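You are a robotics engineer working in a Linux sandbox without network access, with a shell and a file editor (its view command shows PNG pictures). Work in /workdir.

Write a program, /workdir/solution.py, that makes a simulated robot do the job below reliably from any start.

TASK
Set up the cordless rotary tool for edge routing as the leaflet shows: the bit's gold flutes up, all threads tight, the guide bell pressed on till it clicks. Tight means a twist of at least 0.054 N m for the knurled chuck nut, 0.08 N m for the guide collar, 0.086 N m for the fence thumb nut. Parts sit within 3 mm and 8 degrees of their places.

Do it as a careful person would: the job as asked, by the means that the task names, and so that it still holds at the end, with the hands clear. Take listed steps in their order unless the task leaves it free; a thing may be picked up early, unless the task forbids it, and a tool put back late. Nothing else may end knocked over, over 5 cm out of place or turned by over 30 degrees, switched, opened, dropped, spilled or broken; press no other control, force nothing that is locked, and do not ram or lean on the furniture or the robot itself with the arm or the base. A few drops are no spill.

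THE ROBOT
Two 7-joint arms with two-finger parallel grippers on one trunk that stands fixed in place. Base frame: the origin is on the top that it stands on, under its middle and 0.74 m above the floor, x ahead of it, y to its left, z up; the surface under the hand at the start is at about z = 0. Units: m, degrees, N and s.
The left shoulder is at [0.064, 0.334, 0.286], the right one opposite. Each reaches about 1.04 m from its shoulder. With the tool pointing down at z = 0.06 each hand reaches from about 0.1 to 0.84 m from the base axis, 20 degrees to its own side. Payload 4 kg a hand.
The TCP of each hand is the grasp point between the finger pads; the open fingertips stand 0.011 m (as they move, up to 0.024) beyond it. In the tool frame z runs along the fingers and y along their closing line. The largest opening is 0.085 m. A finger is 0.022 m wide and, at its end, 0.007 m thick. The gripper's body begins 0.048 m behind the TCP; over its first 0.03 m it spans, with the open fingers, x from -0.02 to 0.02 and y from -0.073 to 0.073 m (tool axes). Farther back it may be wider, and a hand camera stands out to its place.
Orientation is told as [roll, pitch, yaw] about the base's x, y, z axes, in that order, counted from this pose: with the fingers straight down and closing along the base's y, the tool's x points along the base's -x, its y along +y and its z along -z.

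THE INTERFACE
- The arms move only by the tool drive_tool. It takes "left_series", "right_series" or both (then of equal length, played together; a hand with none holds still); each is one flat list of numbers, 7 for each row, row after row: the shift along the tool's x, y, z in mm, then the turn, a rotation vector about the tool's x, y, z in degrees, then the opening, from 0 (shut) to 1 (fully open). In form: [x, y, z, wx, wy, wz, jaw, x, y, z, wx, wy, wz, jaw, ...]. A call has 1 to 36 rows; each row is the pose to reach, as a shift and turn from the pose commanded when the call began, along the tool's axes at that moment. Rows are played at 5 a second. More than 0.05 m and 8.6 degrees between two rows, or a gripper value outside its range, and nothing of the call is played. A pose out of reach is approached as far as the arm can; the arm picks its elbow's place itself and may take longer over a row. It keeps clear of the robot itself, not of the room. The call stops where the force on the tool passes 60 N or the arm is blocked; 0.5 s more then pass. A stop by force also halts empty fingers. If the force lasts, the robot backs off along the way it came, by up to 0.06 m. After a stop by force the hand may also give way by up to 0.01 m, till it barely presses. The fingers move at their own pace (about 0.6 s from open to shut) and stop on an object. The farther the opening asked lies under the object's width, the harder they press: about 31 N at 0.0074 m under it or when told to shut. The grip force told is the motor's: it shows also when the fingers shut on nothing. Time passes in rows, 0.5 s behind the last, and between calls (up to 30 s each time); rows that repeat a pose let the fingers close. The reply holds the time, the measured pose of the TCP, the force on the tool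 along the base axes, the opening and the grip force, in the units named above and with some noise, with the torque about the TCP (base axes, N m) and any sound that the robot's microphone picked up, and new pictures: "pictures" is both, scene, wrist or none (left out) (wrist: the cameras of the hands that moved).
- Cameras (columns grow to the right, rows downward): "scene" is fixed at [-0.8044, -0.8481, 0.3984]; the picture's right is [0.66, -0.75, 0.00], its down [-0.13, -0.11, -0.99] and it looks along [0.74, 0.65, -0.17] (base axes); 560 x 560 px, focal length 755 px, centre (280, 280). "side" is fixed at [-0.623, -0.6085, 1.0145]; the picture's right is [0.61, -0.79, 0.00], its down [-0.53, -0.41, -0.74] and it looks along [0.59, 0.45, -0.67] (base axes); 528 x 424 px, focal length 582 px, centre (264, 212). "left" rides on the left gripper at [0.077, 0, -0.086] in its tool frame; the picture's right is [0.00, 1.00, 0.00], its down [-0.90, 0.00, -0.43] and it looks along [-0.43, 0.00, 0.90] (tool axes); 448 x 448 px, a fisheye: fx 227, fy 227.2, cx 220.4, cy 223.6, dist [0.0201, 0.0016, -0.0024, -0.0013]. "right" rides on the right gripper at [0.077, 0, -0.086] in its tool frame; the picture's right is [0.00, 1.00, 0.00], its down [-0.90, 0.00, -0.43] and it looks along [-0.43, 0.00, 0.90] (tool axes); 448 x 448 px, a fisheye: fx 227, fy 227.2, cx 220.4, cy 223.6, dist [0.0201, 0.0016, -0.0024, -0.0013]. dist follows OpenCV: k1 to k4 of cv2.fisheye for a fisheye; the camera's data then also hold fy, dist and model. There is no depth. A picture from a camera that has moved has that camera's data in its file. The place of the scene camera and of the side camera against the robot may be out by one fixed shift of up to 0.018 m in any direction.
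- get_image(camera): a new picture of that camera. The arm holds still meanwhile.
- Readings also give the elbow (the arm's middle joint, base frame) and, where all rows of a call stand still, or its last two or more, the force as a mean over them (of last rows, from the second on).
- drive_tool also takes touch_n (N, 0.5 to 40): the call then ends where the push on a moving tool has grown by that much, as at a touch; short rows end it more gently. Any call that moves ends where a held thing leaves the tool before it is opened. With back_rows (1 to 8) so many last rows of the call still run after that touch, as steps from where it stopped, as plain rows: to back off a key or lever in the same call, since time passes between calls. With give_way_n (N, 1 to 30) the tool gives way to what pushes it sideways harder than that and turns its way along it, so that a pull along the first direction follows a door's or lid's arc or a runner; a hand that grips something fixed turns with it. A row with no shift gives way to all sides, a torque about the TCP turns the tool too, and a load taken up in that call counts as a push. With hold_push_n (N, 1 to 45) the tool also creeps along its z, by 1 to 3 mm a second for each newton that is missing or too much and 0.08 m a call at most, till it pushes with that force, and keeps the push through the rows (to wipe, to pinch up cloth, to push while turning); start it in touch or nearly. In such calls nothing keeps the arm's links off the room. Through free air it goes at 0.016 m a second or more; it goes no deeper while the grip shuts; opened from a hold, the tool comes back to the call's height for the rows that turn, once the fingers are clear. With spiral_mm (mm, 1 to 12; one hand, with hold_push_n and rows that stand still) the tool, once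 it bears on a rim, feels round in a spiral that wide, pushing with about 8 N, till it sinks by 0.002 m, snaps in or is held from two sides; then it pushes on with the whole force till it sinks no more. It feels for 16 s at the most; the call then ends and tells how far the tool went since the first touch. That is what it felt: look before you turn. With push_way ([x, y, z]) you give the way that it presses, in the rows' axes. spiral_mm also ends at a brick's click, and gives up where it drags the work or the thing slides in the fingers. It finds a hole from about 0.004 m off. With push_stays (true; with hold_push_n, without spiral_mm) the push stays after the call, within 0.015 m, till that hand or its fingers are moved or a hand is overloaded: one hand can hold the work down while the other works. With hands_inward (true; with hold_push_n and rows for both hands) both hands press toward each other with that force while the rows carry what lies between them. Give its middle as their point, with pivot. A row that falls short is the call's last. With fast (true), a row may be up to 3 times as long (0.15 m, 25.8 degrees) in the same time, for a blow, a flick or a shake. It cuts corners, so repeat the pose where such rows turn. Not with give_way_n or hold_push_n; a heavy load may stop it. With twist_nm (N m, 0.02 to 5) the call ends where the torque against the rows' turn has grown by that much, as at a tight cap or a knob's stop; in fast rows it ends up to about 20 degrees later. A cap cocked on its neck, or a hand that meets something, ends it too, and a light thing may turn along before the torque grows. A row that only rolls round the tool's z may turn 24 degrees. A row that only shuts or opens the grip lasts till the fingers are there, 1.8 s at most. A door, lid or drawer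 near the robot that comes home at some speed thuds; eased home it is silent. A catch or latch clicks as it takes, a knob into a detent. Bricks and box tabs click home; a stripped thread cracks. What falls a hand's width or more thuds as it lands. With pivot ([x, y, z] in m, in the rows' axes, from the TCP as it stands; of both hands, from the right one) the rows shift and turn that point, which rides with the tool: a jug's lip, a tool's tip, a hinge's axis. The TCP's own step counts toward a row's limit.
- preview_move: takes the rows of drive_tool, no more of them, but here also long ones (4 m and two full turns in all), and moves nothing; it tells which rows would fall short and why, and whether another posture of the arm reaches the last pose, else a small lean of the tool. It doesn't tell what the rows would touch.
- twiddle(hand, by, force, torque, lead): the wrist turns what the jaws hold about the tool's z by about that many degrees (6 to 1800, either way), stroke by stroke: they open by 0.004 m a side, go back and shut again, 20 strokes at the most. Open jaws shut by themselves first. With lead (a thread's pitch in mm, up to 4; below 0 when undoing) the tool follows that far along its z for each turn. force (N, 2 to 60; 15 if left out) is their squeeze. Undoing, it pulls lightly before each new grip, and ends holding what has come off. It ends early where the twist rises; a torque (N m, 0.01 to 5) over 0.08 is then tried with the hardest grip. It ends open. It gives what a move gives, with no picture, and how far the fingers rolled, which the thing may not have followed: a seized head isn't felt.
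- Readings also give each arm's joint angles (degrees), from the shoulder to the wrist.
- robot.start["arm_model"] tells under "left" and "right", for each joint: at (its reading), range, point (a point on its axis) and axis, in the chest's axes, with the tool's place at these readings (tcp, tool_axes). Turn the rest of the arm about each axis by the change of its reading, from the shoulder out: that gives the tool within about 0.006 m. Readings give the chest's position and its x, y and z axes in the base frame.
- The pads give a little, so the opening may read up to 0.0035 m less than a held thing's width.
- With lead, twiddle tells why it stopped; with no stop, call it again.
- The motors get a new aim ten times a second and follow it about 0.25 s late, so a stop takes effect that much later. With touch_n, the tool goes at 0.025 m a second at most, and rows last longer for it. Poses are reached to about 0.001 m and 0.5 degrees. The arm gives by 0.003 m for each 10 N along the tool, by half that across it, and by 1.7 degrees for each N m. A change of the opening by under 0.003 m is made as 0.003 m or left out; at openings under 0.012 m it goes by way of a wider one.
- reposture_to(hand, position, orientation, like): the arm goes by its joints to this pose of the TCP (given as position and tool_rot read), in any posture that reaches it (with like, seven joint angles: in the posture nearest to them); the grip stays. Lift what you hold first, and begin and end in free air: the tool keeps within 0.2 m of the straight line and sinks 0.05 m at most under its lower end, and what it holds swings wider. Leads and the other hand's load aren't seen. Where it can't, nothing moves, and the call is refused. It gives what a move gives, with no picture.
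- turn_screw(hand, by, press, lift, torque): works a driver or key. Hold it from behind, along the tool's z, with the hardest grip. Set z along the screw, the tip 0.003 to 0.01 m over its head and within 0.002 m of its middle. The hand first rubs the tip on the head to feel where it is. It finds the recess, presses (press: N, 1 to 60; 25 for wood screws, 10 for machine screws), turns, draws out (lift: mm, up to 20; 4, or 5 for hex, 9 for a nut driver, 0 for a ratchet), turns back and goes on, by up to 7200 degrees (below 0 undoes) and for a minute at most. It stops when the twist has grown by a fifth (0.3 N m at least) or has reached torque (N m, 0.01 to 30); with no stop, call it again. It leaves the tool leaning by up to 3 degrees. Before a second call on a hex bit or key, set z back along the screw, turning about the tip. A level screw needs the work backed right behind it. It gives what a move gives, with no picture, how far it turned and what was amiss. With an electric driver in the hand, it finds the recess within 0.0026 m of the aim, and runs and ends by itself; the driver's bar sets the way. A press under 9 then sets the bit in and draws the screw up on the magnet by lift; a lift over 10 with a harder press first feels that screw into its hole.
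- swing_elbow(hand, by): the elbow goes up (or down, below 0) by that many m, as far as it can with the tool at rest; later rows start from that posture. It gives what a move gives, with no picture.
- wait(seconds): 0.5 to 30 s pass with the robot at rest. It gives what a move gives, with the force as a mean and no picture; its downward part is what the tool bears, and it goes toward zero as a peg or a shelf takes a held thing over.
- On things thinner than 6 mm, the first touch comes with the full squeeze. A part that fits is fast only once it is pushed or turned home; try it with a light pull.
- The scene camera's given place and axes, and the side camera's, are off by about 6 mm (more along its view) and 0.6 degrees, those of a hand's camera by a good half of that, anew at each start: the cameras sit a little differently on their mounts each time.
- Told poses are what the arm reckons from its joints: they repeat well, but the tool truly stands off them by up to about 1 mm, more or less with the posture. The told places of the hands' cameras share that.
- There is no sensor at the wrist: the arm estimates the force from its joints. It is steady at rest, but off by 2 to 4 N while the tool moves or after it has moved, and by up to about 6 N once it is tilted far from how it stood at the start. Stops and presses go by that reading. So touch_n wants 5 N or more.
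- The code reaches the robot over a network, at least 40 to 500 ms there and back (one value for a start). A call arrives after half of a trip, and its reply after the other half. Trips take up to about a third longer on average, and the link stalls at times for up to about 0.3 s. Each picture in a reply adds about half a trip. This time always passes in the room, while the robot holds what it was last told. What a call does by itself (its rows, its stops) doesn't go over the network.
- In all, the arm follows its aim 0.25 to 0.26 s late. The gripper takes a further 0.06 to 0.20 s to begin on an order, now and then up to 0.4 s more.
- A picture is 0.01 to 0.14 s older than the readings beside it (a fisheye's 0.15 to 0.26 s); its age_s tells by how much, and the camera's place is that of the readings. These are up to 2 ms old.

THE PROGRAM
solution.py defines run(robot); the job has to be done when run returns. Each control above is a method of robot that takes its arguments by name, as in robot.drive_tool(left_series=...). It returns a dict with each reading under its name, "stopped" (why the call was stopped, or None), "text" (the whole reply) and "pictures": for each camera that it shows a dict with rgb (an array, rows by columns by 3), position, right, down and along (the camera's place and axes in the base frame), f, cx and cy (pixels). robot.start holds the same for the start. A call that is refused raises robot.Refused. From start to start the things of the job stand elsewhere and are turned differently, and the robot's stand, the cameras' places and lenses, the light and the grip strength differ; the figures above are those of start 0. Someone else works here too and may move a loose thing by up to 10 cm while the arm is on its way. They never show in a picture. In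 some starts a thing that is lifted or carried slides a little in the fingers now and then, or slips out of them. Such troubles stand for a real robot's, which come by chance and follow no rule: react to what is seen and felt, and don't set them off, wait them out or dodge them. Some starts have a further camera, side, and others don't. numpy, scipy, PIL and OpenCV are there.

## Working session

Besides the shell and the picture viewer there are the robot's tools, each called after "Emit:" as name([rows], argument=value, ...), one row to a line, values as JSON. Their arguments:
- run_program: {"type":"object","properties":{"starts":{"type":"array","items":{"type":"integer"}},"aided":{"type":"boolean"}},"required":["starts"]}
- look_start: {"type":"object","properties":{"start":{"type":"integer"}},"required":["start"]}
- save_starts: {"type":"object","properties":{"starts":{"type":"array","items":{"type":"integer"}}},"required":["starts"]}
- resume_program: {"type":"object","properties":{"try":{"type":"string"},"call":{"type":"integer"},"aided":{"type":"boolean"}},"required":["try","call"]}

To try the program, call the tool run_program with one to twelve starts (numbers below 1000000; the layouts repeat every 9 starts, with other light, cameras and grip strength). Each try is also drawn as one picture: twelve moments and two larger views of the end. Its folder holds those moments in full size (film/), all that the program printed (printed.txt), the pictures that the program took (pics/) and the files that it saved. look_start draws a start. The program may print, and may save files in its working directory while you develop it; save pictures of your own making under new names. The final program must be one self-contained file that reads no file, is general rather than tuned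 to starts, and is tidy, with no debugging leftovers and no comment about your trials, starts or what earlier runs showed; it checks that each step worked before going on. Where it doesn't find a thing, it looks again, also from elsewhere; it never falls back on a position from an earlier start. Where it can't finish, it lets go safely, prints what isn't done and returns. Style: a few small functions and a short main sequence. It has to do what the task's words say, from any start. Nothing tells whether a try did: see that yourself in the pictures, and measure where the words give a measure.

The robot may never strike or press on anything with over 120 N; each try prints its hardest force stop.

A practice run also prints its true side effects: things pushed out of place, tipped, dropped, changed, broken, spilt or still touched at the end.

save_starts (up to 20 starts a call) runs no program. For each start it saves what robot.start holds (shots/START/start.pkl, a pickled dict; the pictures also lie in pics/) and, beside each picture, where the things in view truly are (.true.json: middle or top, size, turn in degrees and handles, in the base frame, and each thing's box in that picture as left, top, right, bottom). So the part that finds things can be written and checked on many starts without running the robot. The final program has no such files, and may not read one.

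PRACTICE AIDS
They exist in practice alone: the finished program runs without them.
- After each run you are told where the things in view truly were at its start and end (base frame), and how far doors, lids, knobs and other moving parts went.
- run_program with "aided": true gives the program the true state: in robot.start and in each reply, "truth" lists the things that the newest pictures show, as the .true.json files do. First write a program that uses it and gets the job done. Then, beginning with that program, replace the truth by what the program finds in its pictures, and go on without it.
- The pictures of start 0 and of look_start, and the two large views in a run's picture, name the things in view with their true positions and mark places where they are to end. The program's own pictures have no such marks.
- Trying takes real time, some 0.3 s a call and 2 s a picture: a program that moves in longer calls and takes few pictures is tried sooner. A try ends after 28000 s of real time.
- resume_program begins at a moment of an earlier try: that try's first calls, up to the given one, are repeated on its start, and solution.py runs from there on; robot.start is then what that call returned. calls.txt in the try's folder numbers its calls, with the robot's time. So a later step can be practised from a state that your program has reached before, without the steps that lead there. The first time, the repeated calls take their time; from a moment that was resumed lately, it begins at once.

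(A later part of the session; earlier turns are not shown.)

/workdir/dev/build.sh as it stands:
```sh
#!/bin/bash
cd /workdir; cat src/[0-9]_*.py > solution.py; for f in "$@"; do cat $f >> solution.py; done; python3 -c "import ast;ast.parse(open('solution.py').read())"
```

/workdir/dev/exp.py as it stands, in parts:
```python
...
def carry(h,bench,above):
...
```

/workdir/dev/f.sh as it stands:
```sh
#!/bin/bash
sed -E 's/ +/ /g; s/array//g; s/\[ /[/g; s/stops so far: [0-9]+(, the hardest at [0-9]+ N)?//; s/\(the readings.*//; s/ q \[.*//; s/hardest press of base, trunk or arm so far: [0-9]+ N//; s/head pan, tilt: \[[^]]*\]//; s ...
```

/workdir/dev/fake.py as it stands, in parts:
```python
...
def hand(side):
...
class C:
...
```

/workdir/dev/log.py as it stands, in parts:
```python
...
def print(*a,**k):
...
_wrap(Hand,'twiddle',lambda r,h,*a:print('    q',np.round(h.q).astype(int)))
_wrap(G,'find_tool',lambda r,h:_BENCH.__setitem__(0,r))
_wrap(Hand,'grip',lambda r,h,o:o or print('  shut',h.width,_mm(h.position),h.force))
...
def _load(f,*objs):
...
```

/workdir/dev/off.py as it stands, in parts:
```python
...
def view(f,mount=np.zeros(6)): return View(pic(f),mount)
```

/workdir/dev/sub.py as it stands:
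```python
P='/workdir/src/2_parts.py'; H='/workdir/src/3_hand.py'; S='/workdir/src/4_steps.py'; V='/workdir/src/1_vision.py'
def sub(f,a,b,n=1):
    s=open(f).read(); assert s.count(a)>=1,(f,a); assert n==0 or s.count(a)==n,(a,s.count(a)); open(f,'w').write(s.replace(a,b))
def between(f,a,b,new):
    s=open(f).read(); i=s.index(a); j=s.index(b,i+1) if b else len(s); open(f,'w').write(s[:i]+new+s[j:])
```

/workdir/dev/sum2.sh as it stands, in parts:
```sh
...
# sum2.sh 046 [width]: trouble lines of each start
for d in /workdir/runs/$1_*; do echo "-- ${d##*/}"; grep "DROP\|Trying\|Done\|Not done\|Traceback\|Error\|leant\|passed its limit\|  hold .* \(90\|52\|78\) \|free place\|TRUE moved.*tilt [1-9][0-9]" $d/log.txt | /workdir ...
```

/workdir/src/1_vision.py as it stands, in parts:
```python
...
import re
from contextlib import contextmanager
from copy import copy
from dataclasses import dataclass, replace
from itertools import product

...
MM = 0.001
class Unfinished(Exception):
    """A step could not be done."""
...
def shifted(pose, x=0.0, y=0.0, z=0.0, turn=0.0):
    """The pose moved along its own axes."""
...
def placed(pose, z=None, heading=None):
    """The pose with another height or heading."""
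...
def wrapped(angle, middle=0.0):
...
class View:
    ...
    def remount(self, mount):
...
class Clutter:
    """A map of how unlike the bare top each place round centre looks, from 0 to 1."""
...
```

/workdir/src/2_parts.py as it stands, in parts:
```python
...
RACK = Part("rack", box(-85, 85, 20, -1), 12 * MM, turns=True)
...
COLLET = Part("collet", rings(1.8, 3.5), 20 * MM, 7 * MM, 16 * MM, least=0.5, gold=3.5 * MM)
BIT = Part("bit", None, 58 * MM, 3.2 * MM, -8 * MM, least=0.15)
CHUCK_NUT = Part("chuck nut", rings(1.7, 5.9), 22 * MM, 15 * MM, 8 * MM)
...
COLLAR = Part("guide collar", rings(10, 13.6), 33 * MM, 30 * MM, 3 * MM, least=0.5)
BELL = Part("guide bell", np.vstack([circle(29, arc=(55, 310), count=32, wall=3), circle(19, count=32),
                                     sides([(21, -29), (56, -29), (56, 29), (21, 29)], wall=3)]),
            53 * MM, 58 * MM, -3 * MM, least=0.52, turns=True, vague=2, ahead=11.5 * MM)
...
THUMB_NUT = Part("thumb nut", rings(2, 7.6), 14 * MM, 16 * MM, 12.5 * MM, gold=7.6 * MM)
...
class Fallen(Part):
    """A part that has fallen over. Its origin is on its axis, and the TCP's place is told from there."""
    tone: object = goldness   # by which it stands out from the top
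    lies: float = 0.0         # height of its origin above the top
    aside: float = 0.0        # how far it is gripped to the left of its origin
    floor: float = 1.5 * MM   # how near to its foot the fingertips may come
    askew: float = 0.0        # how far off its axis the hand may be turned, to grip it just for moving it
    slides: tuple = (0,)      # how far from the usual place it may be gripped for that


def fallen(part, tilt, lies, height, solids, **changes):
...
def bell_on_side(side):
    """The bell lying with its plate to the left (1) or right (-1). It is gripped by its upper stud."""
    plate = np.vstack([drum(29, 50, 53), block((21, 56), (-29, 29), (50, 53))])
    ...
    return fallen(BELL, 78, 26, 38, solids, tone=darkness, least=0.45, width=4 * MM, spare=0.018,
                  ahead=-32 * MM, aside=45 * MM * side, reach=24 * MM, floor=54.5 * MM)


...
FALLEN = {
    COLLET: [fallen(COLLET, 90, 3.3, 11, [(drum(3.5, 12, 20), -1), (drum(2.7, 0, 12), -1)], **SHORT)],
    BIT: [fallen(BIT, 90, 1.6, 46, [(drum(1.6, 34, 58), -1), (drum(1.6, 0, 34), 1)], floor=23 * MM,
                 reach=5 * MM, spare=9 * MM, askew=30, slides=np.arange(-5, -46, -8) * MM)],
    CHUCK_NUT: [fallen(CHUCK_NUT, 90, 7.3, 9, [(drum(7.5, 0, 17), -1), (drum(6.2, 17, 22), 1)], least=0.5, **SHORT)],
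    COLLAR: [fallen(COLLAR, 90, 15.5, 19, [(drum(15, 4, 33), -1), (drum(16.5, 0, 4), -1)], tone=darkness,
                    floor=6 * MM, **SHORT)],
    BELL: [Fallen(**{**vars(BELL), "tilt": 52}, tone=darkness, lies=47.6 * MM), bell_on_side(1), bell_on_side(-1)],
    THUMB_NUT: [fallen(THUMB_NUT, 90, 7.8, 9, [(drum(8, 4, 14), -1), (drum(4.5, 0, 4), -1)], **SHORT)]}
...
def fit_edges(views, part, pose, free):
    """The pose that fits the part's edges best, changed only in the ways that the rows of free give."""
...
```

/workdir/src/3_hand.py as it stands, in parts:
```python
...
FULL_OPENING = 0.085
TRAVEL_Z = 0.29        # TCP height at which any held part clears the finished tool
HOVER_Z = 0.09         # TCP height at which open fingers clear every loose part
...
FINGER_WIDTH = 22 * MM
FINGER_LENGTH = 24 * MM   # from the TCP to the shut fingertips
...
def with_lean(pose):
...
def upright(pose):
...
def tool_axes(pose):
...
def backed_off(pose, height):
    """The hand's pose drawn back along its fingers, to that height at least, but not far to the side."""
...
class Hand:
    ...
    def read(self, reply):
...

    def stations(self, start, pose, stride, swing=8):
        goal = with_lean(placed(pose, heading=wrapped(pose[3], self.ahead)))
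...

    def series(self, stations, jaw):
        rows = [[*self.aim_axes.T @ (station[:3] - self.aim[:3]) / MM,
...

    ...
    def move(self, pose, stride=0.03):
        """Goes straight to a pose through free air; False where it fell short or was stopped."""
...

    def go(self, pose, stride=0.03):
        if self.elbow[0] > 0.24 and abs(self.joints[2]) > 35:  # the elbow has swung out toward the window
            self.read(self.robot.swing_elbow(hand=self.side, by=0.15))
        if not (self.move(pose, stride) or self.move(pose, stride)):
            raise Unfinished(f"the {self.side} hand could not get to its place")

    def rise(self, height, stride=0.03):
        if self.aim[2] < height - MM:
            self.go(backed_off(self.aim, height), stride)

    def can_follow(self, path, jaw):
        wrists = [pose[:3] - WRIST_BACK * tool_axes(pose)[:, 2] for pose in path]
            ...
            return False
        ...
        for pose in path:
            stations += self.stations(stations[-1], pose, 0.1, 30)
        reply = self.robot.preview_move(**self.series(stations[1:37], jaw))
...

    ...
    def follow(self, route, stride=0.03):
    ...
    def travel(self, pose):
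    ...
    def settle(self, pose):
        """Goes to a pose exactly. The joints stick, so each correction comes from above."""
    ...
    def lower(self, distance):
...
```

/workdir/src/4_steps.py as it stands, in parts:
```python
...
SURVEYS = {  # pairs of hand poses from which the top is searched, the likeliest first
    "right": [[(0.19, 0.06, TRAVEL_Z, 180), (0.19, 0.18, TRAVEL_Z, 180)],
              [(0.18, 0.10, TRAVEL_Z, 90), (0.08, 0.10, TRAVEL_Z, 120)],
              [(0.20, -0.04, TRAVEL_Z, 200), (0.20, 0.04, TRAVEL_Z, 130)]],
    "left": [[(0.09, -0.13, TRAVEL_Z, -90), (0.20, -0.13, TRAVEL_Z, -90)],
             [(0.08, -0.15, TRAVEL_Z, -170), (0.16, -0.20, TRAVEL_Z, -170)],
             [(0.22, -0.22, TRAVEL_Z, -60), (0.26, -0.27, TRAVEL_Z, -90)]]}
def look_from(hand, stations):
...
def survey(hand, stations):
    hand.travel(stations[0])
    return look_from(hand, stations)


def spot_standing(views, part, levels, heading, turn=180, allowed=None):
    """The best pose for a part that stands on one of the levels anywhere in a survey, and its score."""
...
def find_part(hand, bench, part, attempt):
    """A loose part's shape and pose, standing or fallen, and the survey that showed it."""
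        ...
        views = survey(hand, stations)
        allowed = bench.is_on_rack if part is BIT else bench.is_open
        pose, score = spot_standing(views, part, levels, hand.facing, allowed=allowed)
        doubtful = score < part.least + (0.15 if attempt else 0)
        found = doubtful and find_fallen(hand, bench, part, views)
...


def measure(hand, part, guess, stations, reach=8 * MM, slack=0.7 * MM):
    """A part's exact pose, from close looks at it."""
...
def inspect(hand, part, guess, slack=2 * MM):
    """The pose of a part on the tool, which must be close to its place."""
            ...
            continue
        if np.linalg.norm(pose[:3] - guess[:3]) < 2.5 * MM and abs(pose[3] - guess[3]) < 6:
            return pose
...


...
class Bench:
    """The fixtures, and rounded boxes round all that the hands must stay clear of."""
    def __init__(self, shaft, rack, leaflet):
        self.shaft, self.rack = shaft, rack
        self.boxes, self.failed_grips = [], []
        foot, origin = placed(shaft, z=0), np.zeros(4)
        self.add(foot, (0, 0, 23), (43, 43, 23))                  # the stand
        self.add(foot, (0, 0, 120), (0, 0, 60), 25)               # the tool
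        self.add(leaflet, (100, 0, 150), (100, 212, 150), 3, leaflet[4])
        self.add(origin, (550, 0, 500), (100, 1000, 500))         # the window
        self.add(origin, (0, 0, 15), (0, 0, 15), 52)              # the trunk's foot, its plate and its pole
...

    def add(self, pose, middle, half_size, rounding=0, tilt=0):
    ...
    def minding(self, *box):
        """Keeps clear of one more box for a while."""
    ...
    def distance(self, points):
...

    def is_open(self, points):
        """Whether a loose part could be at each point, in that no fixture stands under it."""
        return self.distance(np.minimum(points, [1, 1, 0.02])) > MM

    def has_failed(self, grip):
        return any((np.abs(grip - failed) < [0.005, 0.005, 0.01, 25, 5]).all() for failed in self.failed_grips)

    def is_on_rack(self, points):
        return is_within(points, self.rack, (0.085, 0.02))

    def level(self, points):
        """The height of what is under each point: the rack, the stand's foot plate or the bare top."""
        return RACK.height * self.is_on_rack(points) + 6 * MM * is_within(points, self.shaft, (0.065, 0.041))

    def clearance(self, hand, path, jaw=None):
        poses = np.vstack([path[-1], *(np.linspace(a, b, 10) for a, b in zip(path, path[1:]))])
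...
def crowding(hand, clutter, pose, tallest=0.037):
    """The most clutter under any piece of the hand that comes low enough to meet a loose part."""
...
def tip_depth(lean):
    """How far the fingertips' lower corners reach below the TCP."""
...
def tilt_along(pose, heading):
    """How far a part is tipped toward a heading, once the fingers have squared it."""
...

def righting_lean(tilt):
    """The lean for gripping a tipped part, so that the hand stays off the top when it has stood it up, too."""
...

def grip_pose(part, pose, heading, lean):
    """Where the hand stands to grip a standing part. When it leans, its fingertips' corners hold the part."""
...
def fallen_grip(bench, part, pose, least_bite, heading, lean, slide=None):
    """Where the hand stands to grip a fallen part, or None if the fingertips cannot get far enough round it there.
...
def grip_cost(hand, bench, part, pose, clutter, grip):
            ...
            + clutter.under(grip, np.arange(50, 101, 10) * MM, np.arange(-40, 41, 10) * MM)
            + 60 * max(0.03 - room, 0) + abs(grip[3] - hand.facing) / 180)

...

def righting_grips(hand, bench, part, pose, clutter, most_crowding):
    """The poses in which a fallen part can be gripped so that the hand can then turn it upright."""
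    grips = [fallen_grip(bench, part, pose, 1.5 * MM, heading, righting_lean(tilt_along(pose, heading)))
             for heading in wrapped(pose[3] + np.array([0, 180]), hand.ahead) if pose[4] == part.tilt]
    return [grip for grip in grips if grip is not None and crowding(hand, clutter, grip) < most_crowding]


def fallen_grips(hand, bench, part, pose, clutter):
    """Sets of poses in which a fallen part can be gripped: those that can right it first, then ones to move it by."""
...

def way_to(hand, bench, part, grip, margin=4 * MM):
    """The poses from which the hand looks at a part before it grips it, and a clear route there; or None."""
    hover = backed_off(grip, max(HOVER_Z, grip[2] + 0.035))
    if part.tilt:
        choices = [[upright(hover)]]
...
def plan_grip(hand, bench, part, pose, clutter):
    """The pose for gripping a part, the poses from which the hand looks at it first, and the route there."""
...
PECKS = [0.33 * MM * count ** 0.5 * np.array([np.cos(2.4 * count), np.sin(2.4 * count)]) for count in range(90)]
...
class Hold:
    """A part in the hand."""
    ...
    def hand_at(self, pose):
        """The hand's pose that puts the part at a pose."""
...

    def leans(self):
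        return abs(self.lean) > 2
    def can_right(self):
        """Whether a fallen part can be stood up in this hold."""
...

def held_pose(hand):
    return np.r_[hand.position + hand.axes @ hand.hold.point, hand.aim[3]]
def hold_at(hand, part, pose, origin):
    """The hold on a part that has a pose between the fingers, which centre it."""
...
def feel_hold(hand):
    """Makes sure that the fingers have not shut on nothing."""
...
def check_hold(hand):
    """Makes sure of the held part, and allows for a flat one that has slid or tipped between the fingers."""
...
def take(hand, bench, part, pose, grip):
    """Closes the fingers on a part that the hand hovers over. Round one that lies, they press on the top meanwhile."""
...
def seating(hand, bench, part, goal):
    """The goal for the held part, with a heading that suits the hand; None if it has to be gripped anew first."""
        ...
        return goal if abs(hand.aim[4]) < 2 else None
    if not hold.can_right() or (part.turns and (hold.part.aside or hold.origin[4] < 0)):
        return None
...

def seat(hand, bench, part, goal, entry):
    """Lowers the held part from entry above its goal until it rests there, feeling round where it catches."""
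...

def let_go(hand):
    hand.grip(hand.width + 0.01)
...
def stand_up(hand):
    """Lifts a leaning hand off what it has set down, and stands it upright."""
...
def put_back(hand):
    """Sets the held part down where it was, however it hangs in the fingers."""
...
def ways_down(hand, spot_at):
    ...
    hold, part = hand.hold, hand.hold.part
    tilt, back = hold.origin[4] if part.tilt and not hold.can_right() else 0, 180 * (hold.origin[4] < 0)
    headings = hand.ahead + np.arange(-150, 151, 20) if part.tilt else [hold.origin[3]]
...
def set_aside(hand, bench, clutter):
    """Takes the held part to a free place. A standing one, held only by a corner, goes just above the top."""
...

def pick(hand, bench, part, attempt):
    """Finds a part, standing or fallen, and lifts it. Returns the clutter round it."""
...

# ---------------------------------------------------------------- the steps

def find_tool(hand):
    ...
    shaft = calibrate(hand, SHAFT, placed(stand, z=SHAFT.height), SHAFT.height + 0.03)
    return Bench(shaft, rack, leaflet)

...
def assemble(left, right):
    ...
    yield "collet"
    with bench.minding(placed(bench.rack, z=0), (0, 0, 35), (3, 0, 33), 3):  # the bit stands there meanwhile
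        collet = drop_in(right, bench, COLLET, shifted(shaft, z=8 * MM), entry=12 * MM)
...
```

```bash
cd /workdir; cat > /tmp/ed.py <<'E'
import sys; sys.path.insert(0,'/workdir/dev')
from sub import *
sub(V,'from contextlib import contextmanager','from contextlib import contextmanager, suppress')
between(H,'    def go(self','    def rise','''    def go(self, pose, stride=0.03):
        """Goes straight to a pose, minding the elbow, which swings out toward the window as the hand leans."""
        for part_way in self.stations(self.aim, pose, 1, 360, lean=16):
            if self.elbow[0] > 0.22 and abs(self.joints[2]) > 25:
                self.read(self.robot.swing_elbow(hand=self.side, by=0.15))
            start = self.aim
            if not (self.move(part_way, stride) or ("blocked" not in self.text and self.move(part_way, stride))):
                self.move(start)
                raise Unfinished(f"the {self.side} hand could not get to its place")

''')
between(H,'    def stations','    def series','''    def stations(self, start, pose, stride, turn=8, lean=8):
        """Even steps from start to a pose, none of them over a stride, turn or lean."""
        goal = with_lean(placed(pose, heading=wrapped(pose[3], self.ahead)))
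        count = max(np.linalg.norm(goal[:3] - start[:3]) / stride, np.hypot(*(goal - start)[3:] / [turn, lean]), 1)
        return list(np.linspace(start, goal, int(np.ceil(count)) + 1)[1:])

''')
sub(H,'self.stations(stations[-1], pose, 0.1, 30)','self.stations(stations[-1], pose, 0.1, 30, 30)')
sub(H,'self.stations(self.aim, pose, 1, 360, lean=16)','self.stations(self.aim, pose, np.inf, np.inf, 16)')
sub(P,'''    slides: tuple = (0,)      # how far from the usual place it may be gripped for that
''','''    slides: tuple = (0,)      # how far from the usual place it may be gripped for that
    leans: tuple = (27, -35)  # of a hand that is to right it, turned as it is and the other way
''')
sub(P,'reach=24 * MM, floor=54.5 * MM)','reach=24 * MM, floor=54.5 * MM, leans=(29, -49))')
sub(P,'''    BELL: [Fallen(**{**vars(BELL), "tilt": 52}, tone=darkness, lies=47.6 * MM), bell_on_side(1), bell_on_side(-1)],''',
'''    BELL: [Fallen(**{**vars(BELL), "tilt": 52}, tone=darkness, lies=47.6 * MM, leans=(16, -36)),
           bell_on_side(1), bell_on_side(-1)],''')
between(S,'def righting_lean','def grip_pose','')
between(S,'def righting_grips','def fallen_grips','''def righting_grips(hand, bench, part, pose, clutter, most_crowding):
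    """The poses in which a fallen part can be gripped so that the hand can then turn it upright."""
    grips = [fallen_grip(bench, part, pose, 1.5 * MM, wrapped(pose[3] + turn, hand.ahead), lean)
             for turn, lean in zip((0, 180), part.leans) if pose[4] == part.tilt]
    return [grip for grip in grips if grip is not None and crowding(hand, clutter, grip) < most_crowding]


''')
sub(S,'''    hover = backed_off(grip, max(HOVER_Z, grip[2] + 0.035))
''','''    hover = hover_over(part, grip)
''')
sub(S,'''def way_to(''','''def hover_over(part, grip):
    return backed_off(grip, max(HOVER_Z, grip[2] + (0.05 if part.tilt else 0.035)))


def way_to(''')
sub(S,'''    hand.travel(stations[0])
    return look_from(hand, stations)
''','''    with suppress(Unfinished):  # a view from short of there will do
        hand.travel(stations[0])
    return look_from(hand, stations)
''')
sub(S,'[(0.08, -0.15, TRAVEL_Z, -170), (0.16, -0.20, TRAVEL_Z, -170)]','[(0.14, -0.12, TRAVEL_Z, -170), (0.18, -0.22, TRAVEL_Z, -170)]')
sub(S,'''        allowed = bench.is_on_rack if part is BIT else bench.is_open
        pose, score = spot_standing(views, part, levels, hand.facing, allowed=allowed)
''','''        pose, score = spot_standing(views, part, levels, hand.facing, allowed=partial(bench.may_stand, part))
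''')
sub(V,'from itertools','from functools import partial\nfrom itertools')
sub(S,'''        self.boxes, self.failed_grips = [], []
''','''        self.boxes, self.failed_grips = [], []
        pegs = [shifted(rack, x=x * MM, z=11 * MM)[:3] for x in (-50, 0, 50)]
        self.pegs = np.array(sorted(pegs, key=partial(apart, shaft)))  # the collet's and bit's sleeves, and a pin
''')
sub(S,'self.add(origin, (550, 0, 500), (100, 1000, 500)) ','self.add(origin, (520, 0, 500), (100, 1000, 500)) ')
between(S,'    def is_open','    def has_failed','''    def is_open(self, points):
        """Whether a loose part could be at each point, in that neither a fixture nor a sleeve stands there."""
        beside = [np.linalg.norm((points - sleeve)[..., :2], axis=-1) > 7 * MM for sleeve in self.pegs[:2]]
        return np.all([self.distance(np.minimum(points, [1, 1, 0.02])) > MM, *beside], axis=0)

    def may_stand(self, part, points):
        return self.is_on_rack(points) & (part in (COLLET, BIT)) | self.is_open(points) & (part is not BIT)

    def peg_gap(self, part, grip):
        """How far the fingers stay off the rack's pegs as they come down to a grip pose and shut."""
        x, y, z = ((self.pegs - grip[:3]) @ tool_axes(grip)).T
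        beside = np.max([abs(x) - FINGER_WIDTH / 2, part.width / 2 - abs(y), abs(y) - part.jaw / 2 - 8 * MM], axis=0)
        return np.maximum(beside - 3.5 * MM, z - FINGER_LENGTH).min()

''')
sub(S,'''            + 60 * max(0.03 - room, 0) + abs(grip[3] - hand.facing) / 180)''','''            + 60 * max(0.03 - room, 0) + max(2.5 - bench.peg_gap(part, grip) / MM, 0)
            + abs(grip[3] - hand.facing) / 180)''')
sub(S,'''        if np.linalg.norm(pose[:3] - guess[:3]) < 2.5 * MM and''','''        if np.linalg.norm(pose[:3] - guess[:3]) < (1.5 if part is BIT else 2.5) * MM and''')
between(S,'    def leans(self)','def held_pose','''    def frees_foot(self):
        """Whether the fingers leave a fallen part's foot free once it is turned upright."""
        tips = self.hand_at(np.r_[0, 0, self.part.height, 0])[2] - tip_depth(self.lean)
        return abs(self.origin[4]) == self.part.tilt and abs(self.lean) < 66 and tips > self.part.floor - 1.5 * MM

    def can_stand(self):
        """Whether the hand can stand the part on the top."""
        return not self.part.tilt or (self.frees_foot() and -56 < self.lean < 36)


''')
sub(S,'if not hold.can_right() or (part.turns','if not hold.frees_foot() or (part.turns')
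sub(S,'tilt, back = hold.origin[4] if part.tilt and not hold.can_right() else 0,','tilt, back = 0 if hold.can_stand() else hold.origin[4],')
between(S,'def seat(','def let_go','''def peck(hand, goal, height):
    """Lowers the held part from a height over a goal until it rests; returns how far short of the goal that is."""
    hand.go(placed(hand.aim, z=hand.hold.hand_at(goal)[2] + height))
    hand.settle(hand.hold.hand_at(shifted(goal, z=height)))
    hand.lower(height + 4 * MM)
    return held_pose(hand)[2] - goal[2]


def feel_into_place(hand, goal, entry):
    """Lowers the held part from entry above its goal until it rests there, feeling round where it catches."""
    height = entry + 4 * MM
    for x, y in np.multiply(PECKS, 1 + hand.hold.part.width / 0.04):
        short = peck(hand, shifted(goal, x, y), height)
        if short < max(1.8 * MM, 0.3 * min(entry, 0.02)):
            return True
        height = short + 3 * MM
    return False


def feel_into_collet(hand, goal, entry):
    """The bit may have slid or tipped unseen. If it stops short, it has to sink far below a touch of the rim."""
    height, rim = entry + 0.02, 0
    if peck(hand, goal, height) < 2.5 * MM:
        return True
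    for x, y in [(0, 2.5 * MM), *np.multiply(PECKS, (2, 0.8))]:
        short = peck(hand, shifted(goal, x, y), height)
        if short < rim - 0.8 * entry:
            return True
        rim = short if short > rim - 2 * MM else rim
        height = max(rim, entry) + 3 * MM
    return False


def seat(hand, bench, part, goal, entry):
    """Carries the held part over its goal and puts it in."""
    above = entry + (0.032 if part is BIT else 0.016) + (0.013 if hand.hold.part.tilt else 0)
    carry(hand, bench, hand.hold.hand_at(shifted(goal, z=above)))
    check_hold(hand)
    if not (feel_into_collet if part is BIT else feel_into_place)(hand, goal, entry):
        raise Unfinished(f"the {part.name} will not go in")


''')
between(S,'def pick(','# ---------------------------------------------------------------- the steps','''def draw_back(hand, bench, height):
    """Draws the hand back along its fingers, and stands it upright where there is room for that."""
    hand.rise(height, stride=0.015)
    if abs(hand.aim[4]) > 2 and bench.clearance(hand, [hand.aim, upright(hand.aim)], hand.width) > 4 * MM:
        hand.go(upright(hand.aim))


def pick(hand, bench, part, attempt):
    """Finds a part, standing or fallen, and lifts it. Returns the clutter round it."""
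    draw_back(hand, bench, HOVER_Z)
    hand.rise(0.12)
    hand.grip(FULL_OPENING)
    shape, pose, views = find_part(hand, bench, part, attempt)
    clutter = Clutter(survey(hand, SURVEYS[hand.side][0]) if shape.tilt else views, pose)
    grip, looks, route = plan_grip(hand, bench, shape, pose, clutter)
    hand.follow(route)
    if not shape.tilt:
        guess, pose = pose, measure(hand, part, pose, looks)
        grip = grip_pose(part, pose, grip[3] + part.turns * wrapped(pose[3] - guess[3]), grip[4])
    take(hand, bench, shape, pose, grip)
    if shape.tilt:
        hand.go(shifted(hand.aim, z=0.01), stride=0.003)
        hand.go(hover_over(shape, grip), stride=0.015)
        draw_back(hand, bench, 0)
    elif grip[4]:
        hand.go(shifted(hand.aim, z=5 * MM), stride=0.003)
    else:
        hand.go(shifted(hand.aim, z=0.03), stride=0.005)
        check_hold(hand)
    feel_hold(hand)
    return clutter


def bring(hand, bench, part, goal, entry):
    """Fetches a part, seats it at its goal and lets go. One that is held awkwardly is first set down in the open."""
    for attempt in range(12):
        try:
            clutter = pick(hand, bench, part, attempt)
            place = seating(hand, bench, part, goal)
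            if place is None:
                set_aside(hand, bench, clutter)
                continue
            seat(hand, bench, part, place, entry)
            let_go(hand)
            return stand_up(hand)
        except Unfinished as trouble:
            print(f"Trying again: {trouble}.")
            if hand.hold:
                put_back(hand)
    raise Unfinished(f"the {part.name} could not be put in its place")


''')
sub(S,'''    return Bench(shaft, rack, leaflet)''','''    rack = fit_edges([view.remount(hand.mount) for view in views], RACK, rack, np.diag([MM, MM, MM, 1])[[0, 1, 3]])
    return Bench(shaft, rack, leaflet)''')
sub(S,'''with bench.minding(placed(bench.rack, z=0), (0, 0, 35), (3, 0, 33), 3):''','''with bench.minding(bench.rack, (0, 0, 28), (0, 0, 28), 3):''')
E
python3 /tmp/ed.py; sed -i "s/_wrap(G,'find_tool',lambda r,h:_BENCH.__setitem__(0,r))/_wrap(G,'find_tool',lambda r,h:(_BENCH.__setitem__(0,r),print('  pegs',*r.pegs*1e3,r.rack[3])))/" dev/log.py; cat > /tmp/t.py <<'E'
exec(open('/workdir/dev/fake.py').read())
bench=Bench(np.r_[0.125,-0.05,0.167,-90],np.r_[0.155,0.130,0.012,-90],np.r_[0.22,0.076,0,0,27])
h=hand('right')
for xy in ((166,168),(163,188),(153,165),(161,157),(141,185),(165,177),(164,190),(164,167),(148,156)):
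    pose=np.r_[np.array(xy)*MM,0.034,180]
    g,l,r=plan_grip(h,bench,CHUCK_NUT,pose,C()); print(xy,g[3],round(bench.peg_gap(CHUCK_NUT,g)*1e3,1),end=' | ')
print()
for part in (COLLET,BIT,CHUCK_NUT,COLLAR,THUMB_NUT):
  h=hand('left' if part is THUMB_NUT else 'right'); shape=FALLEN[part][0]
  for xy in ((0.06,0.12),(0.146,0.03)) if h.side=='right' else ((0.06,-0.17),):
    out=[]
    for hd in range(-180,180,30):
        pose=np.r_[xy,shape.lies,hd,shape.tilt]
        gs=[g for g in righting_grips(h,bench,shape,pose,C(),0.25) if way_to(h,bench,shape,g,0.012)]
        out.append('%d:'%hd+''.join('%d '%g[4] for g in gs))
    print(part.name[:6],xy,*[o for o in out if not o.endswith(':')])
  pose=np.r_[0.3,0.0,shape.lies,0,90]
  for g in righting_grips(h,bench,shape,pose,C(),0.25):
    h.aim=g; h.position=g[:3]; h.axes=tool_axes(g); h.hold=hold_at(h,shape,pose,np.r_[pose[:3],g[3],tilt_along(pose,g[3])])
    goal=np.r_[0.125,-0.05,{COLLET:0.175,BIT:0.212,CHUCK_NUT:0.182,COLLAR:0.178}.get(part,0),-90] if h.side=='right' else np.r_[0.145,-0.095,0.234,-90]
    s=seating(h,bench,part,goal); print('   hold',h.hold.lean,h.hold.point*1e3,h.hold.frees_foot(),s is not None and s[3])
E
python3 /tmp/t.py
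```

```text
(166, 168) 135.0 3.3 | (163, 188) 225.0 4.0 | (153, 165) 90.0 2.0 | (161, 157) 120.0 5.9 | (141, 185) 165.0 2.8 | (165, 177) 165.0 3.7 | (164, 190) 225.0 3.3 | (164, 167) 120.0 2.7 | (148, 156) 120.0 2.8 | 
collet (0.06, 0.12) 0:27 -35  30:27 -35  150:27 -35 
collet (0.146, 0.03) 90:27 
   hold -63.0 [ 0.5  0.  25.6] True 135.0
   hold 55.0 [-2.1 -0.  26.2] True 90.0
bit (0.06, 0.12) -180:27  0:27 -35  30:27 -35  150:27 -35 
bit (0.146, 0.03) 60:27  90:27 
   hold -63.0 [ 6.8  0.  24.3] True 135.0
   hold 55.0 [-9.9 -0.  22.8] True 90.0
chuck  (0.06, 0.12) 0:27 -35  30:27 -35  150:27 -35 
chuck  (0.146, 0.03) 90:27 
   hold -63.0 [-3.1  0.  23. ] True 135.0
   hold 55.0 [ 1.8 -0.  24.1] True 90.0
guide  (0.06, 0.12) -180:27  0:27 -35  30:27 -35  150:27 -35 
guide  (0.146, 0.03) 60:27  90:27 
   hold -63.0 [-1.9  0.  13.2] True 135.0
   hold 55.0 [ 2.  -0.  14.2] True 210.0
thumb  (0.06, -0.17) -180:27 -35  -150:27 -35  -30:27 -35  0:27 -35  150:27 -35 
   hold -63.0 [-3.3  0.  22.5] True -105.0
   hold 55.0 [ 2.1  0.  23.6] True -75.0
```

```bash
cd /workdir; grep -A1 "^== " runs/046_start3/log.txt | grep -v "^--" | paste - - | cut -c1-60 | head -4; cat > dev/res.py <<'E'

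def resume_from(robot,state):
    left,right=Hand(robot,'left'),Hand(robot,'right'); old=Bench.__new__(Bench)
    now=[dict(h.__dict__) for h in (left,right)]
    _load(state,left,right,old)
    for h,d in zip((left,right),now):
        h.__dict__.update({k:v for k,v in d.items() if k not in('mount','mount_weight')}); h.jaw=h.width
    bench=Bench(old.shaft,old.rack,np.r_[0,0,0,0,27]); bench.boxes[2]=old.boxes[2]
    _BENCH[0]=bench
    return left,right,bench
E
cat > dev/e1.py <<'E'

def _run(robot):
    import glob
    left,right,bench=resume_from(robot,sorted(glob.glob('/workdir/runs/046_start3/s1[0-9][0-9].state'))[0])
    h=right; goal=placed(bench.shaft,bench.shaft[2]+0.045,180)
    home=np.r_[0.1541,0.130,0.070,180]
    for tilt,slide in ((5,0),(-5,6),(2.5,11)):
        print('CASE',tilt,slide)
        h.grip(BIT.jaw); h.travel(shifted(home,z=0.04))
        mid=shifted(home,z=-0.016+slide*MM)
        g=np.r_[mid[:3]-tool_axes([0,0,0,180,tilt])@[0,0,0.008],180,tilt]
        h.go(backed_off(g,0.11)); h.settle(g); h.grip(0)
        h.go(shifted(h.aim,z=0.03),stride=0.005)
        h.hold=Hold(BIT,np.r_[home,0],np.r_[0,0,-0.008],0)
        h.go(upright(h.aim))
        try: seat(h,bench,BIT,goal,0.021)
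        except Unfinished as e: print(e); break
        let_go(h)
        try: inspect(h,BIT,goal)
        except Unfinished as e: print(e); break
        h.go(shifted(goal,z=0.03)); h.grip(BIT.jaw); h.settle(shifted(goal,z=-0.008)); h.grip(0); h.go(shifted(goal,z=0.03),stride=0.005)
        h.travel(shifted(home,z=0.03)); h.settle(shifted(home,z=0.01)); h.lower(0.02); h.grip(BIT.jaw); h.rise(0.12)
    print('Done')
E
dev/build.sh dev/log.py dev/res.py dev/e1.py; ls runs/046_start3/*.state
```

```text
== #0 t 0.0 real 0	Step: finding the tool
== #44 t 66.3 real 56	Step: collet
== #119 t 162.2 real 161	Step: bit
== #276 t 368.0 real 459	Step: chuck nut
runs/046_start3/s119.state
runs/046_start3/s276.state
runs/046_start3/s417.state
runs/046_start3/s44.state
runs/046_start3/s478.state
```

Emit:
resume_program(try="046_start3", call=119, aided=true)

```text
start 3: the program ran to its end; ended at 188 s after 21 calls; force stops 0; side effects: none; picture: runs/047_start3/film.png
truly, at the start (base frame, m): collet middle [0.155, 0.08, 0.023], turned -90.0 degrees; fluted trimming bit middle [0.155, 0.13, 0.041], turned -90.0 degrees; edge fence middle [0.266, -0.3, 0.009], turned -76.0 degrees; knurled chuck nut middle [0.161, 0.157, 0.023], turned -94.0 degrees; guide collar middle [0.064, 0.118, 0.017], turned -86.0 degrees; guide bell middle [0.132, -0.179, 0.036], turned -94.0 degrees; fence thumb nut middle [0.058, -0.206, 0.007], turned -110.0 degrees; fence thumb nut middle [-0.011, -0.187, 0.007], turned -78.0 degrees; edge guide leaflet middle [0.295, 0.155, 0.133], turned -91.0 degrees; sander leaflet middle [0.339, -0.65, 0.133], turned -90.0 degrees; cordless rotary tool middle [0.125, -0.05, 0.087], turned -90.0 degrees; worn sanding sleeve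 middle [0.125, -0.74, 0.117], turned -90.0 degrees; scrap tray middle [0.115, -0.52, 0.015], turned -90.0 degrees
truly, at the end (base frame, m): collet middle [0.125, -0.05, 0.165], turned -69.0 degrees; fluted trimming bit middle [0.154, 0.131, 0.041], turned -96.0 degrees; edge fence middle [0.266, -0.3, 0.009], turned -76.0 degrees; knurled chuck nut middle [0.161, 0.157, 0.023], turned -94.0 degrees; guide collar middle [0.064, 0.118, 0.017], turned -86.0 degrees; guide bell middle [0.132, -0.179, 0.036], turned -94.0 degrees; fence thumb nut middle [0.058, -0.206, 0.007], turned -110.0 degrees; fence thumb nut middle [-0.011, -0.187, 0.007], turned -78.0 degrees; cordless rotary tool middle [0.125, -0.05, 0.087], turned -90.0 degrees; edge guide leaflet middle [0.295, 0.155, 0.133], turned -91.0 degrees; blue t-shirt middle [0.064, 0.567, 0.032], its own corners (two of the hem, then the upper outer ends) [[0.059, 0.646, 0.001], [0.069, 0.574, 0.001], [-0.034, 0.517, 0.001], [0.141, 0.622, 0.001]], the middle of its top edge [0.042, 0.483, 0.005], 20% lying open
Done
```

```bash
cd /workdir; cat runs/047_start3/log.txt | dev/f.sh | head -30
```

```text
CASE 5 0
 settle #11 [153.4 130 61.97 180 5 ] miss [-0.1 -0.1 0.53]
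 shut 0.0033 [153.3 129.8 62.4] [2.1, 0.6, 1.7]
 ! #16 t=182 r [140.9 55.8 92.6] [2.2, 1.9, 1.1] w 0.0 stopped in row 3 (right hand): the held thing left the tool; the commanded pose is now the meas
 SHORT [141.43 54.78 91.97 180 0 ] [140.9 55.8 92.6] [62.9, 31.0, -20.6, 113.6, 16.7, 37.9, 86.0]
the bit slipped out of the fingers
Done
maxrss MB 99 cpu 1
```

```bash
cd /workdir; grep -A1 "^== " runs/046_start0/log.txt | grep -v "^--" | paste - - | cut -c1-60 | sed -n 3p; sed -i 's/046_start3/046_start0/; s/s1\[0-9\]\[0-9\].state/s1[01][0-9].state/' dev/e1.py; ls runs/046_start0/s1*.state; grep -m1 flutes runs/046_start0/log.txt;  dev/build.sh dev/log.py dev/res.py dev/e1.py
```

```text
== #104 t 128.7 real 131	Step: bit
runs/046_start0/s104.state
runs/046_start0/s161.state
    flutes [155.11 129.77  70.   180.  ] guess [155.21 129.67  70.   180.  ]
```

```bash
cd /workdir; sed -i 's/0.1541,0.130/0.1551,0.1298/' dev/e1.py; dev/build.sh dev/log.py dev/res.py dev/e1.py
```

```text
(no output)
```

Emit:
resume_program(try="046_start0", call=104, aided=true)

```text
start 0: the program ran to its end; ended at 218 s after 70 calls; force stops 0; side effects: none; picture: runs/048_start0/film.png
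truly, at the start (base frame, m): collet middle [0.155, 0.08, 0.023], turned -90.0 degrees; fluted trimming bit middle [0.155, 0.13, 0.041], turned -90.0 degrees; edge fence middle [0.3, -0.306, 0.009], turned -117.0 degrees; knurled chuck nut middle [0.166, 0.168, 0.023], turned -89.0 degrees; guide collar middle [0.065, 0.132, 0.017], turned -57.0 degrees; guide bell middle [0.162, -0.203, 0.036], turned -87.0 degrees; fence thumb nut middle [0.037, -0.115, 0.007], turned -107.0 degrees; fence thumb nut middle [0.08, -0.207, 0.007], turned -65.0 degrees; edge guide leaflet middle [0.311, 0.076, 0.133], turned -97.0 degrees; cordless rotary tool middle [0.125, -0.05, 0.087], turned -90.0 degrees; sander leaflet middle [0.339, -0.65, 0.133], turned -90.0 degrees
truly, at the end (base frame, m): collet middle [0.125, -0.05, 0.165], turned -24.0 degrees; fluted trimming bit middle [0.126, -0.05, 0.183], turned -91.0 degrees; edge fence middle [0.3, -0.306, 0.009], turned -117.0 degrees; knurled chuck nut middle [0.166, 0.168, 0.023], turned -89.0 degrees; guide collar middle [0.065, 0.132, 0.017], turned -57.0 degrees; guide bell middle [0.162, -0.203, 0.036], turned -87.0 degrees; fence thumb nut middle [0.037, -0.115, 0.007], turned -107.0 degrees; fence thumb nut middle [0.08, -0.207, 0.007], turned -65.0 degrees; cordless rotary tool middle [0.125, -0.05, 0.087], turned -90.0 degrees; edge guide leaflet middle [0.311, 0.076, 0.133], turned -97.0 degrees; blue t-shirt middle [0.064, 0.567, 0.032], its own corners (two of the hem, then the upper outer ends) [[0.059, 0.646, 0.001], [0.068, 0.574, 0.001], [-0.034, 0.517, 0.001], [0.141, 0.622, 0.001]], the middle of its top edge [0.042, 0.483, 0.005], 20% lying open
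Done
```

```bash
cd /workdir; cat > dev/pecks.sh <<'E'
#!/bin/bash
grep -h "CASE\|  lower\|flutes\|TRUE\|^the\|Trace\|Trying" $1/log.txt | /workdir/dev/f.sh | sed -E 's/ lower .* top \[([-0-9.]+) +([-0-9.]+) +([-0-9.]+).*/(\1 \2 \3)/; s/([0-9]\.[0-9])[0-9]/\1/g' | tr '\n' ' ' | sed 's/CASE/\nCASE/g' | cut -c1-${2:-1500}
E
chmod +x dev/pecks.sh; dev/pecks.sh runs/048_start0
```

```text
CASE 5 0 (124.8 -49.5 231.8) (124.7 -52.8 223.7) (125.1 -49.1 231.8) (125.8 -49.6 231.6) (124.5 -48.9 231.8) (124.4 -49.5 231.7) (126.6 -49.7 210.4)  flutes [127.2 -50.2 212.0 180 ] guess [124.8 -50.0 212.0 180 ]  flutes [126.6 -49.8 212.0 180 ] guess [124.8 -50.0 212.0 180 ] the bit does not sit in its place 
```

```bash
cd /workdir; ls; ls src dev; wc -l src/*; cat dev/build.sh; ls runs | tail -5
```

```text
dev
log.txt
pics
runs
shots
solution.py
src
src_v1
src_v2
src_v3
src_v4
src_v5
start0
dev:
a.png
b.png
ba.py
base.py
build.sh
cam.py
cover.py
drops.py
e1.py
e2.py
exp.py
f.sh
fake.py
fit.py
k.py
last.sh
lay.py
lib.py
log.py
m_left.png
m_right.png
m_scene.png
mont.py
off.py
pecks.sh
res.py
ring.py
sharp.py
sub.py
sum.py
sum2.sh
t1.py
t10.py
t2.py
t3.py
t4.py
t5.py
t6.py
t7.py
t8.py
t9.py
view.py

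src:
1_vision.py
2_parts.py
3_hand.py
4_steps.py
  254 src/1_vision.py
  207 src/2_parts.py
  234 src/3_hand.py
  731 src/4_steps.py
 1426 total
#!/bin/bash
cd /workdir; cat src/[0-9]_*.py > solution.py; for f in "$@"; do cat $f >> solution.py; done; python3 -c "import ast;ast.parse(open('solution.py').read())"
046_start6
046_start7
046_start8
047_start3
048_start0
```

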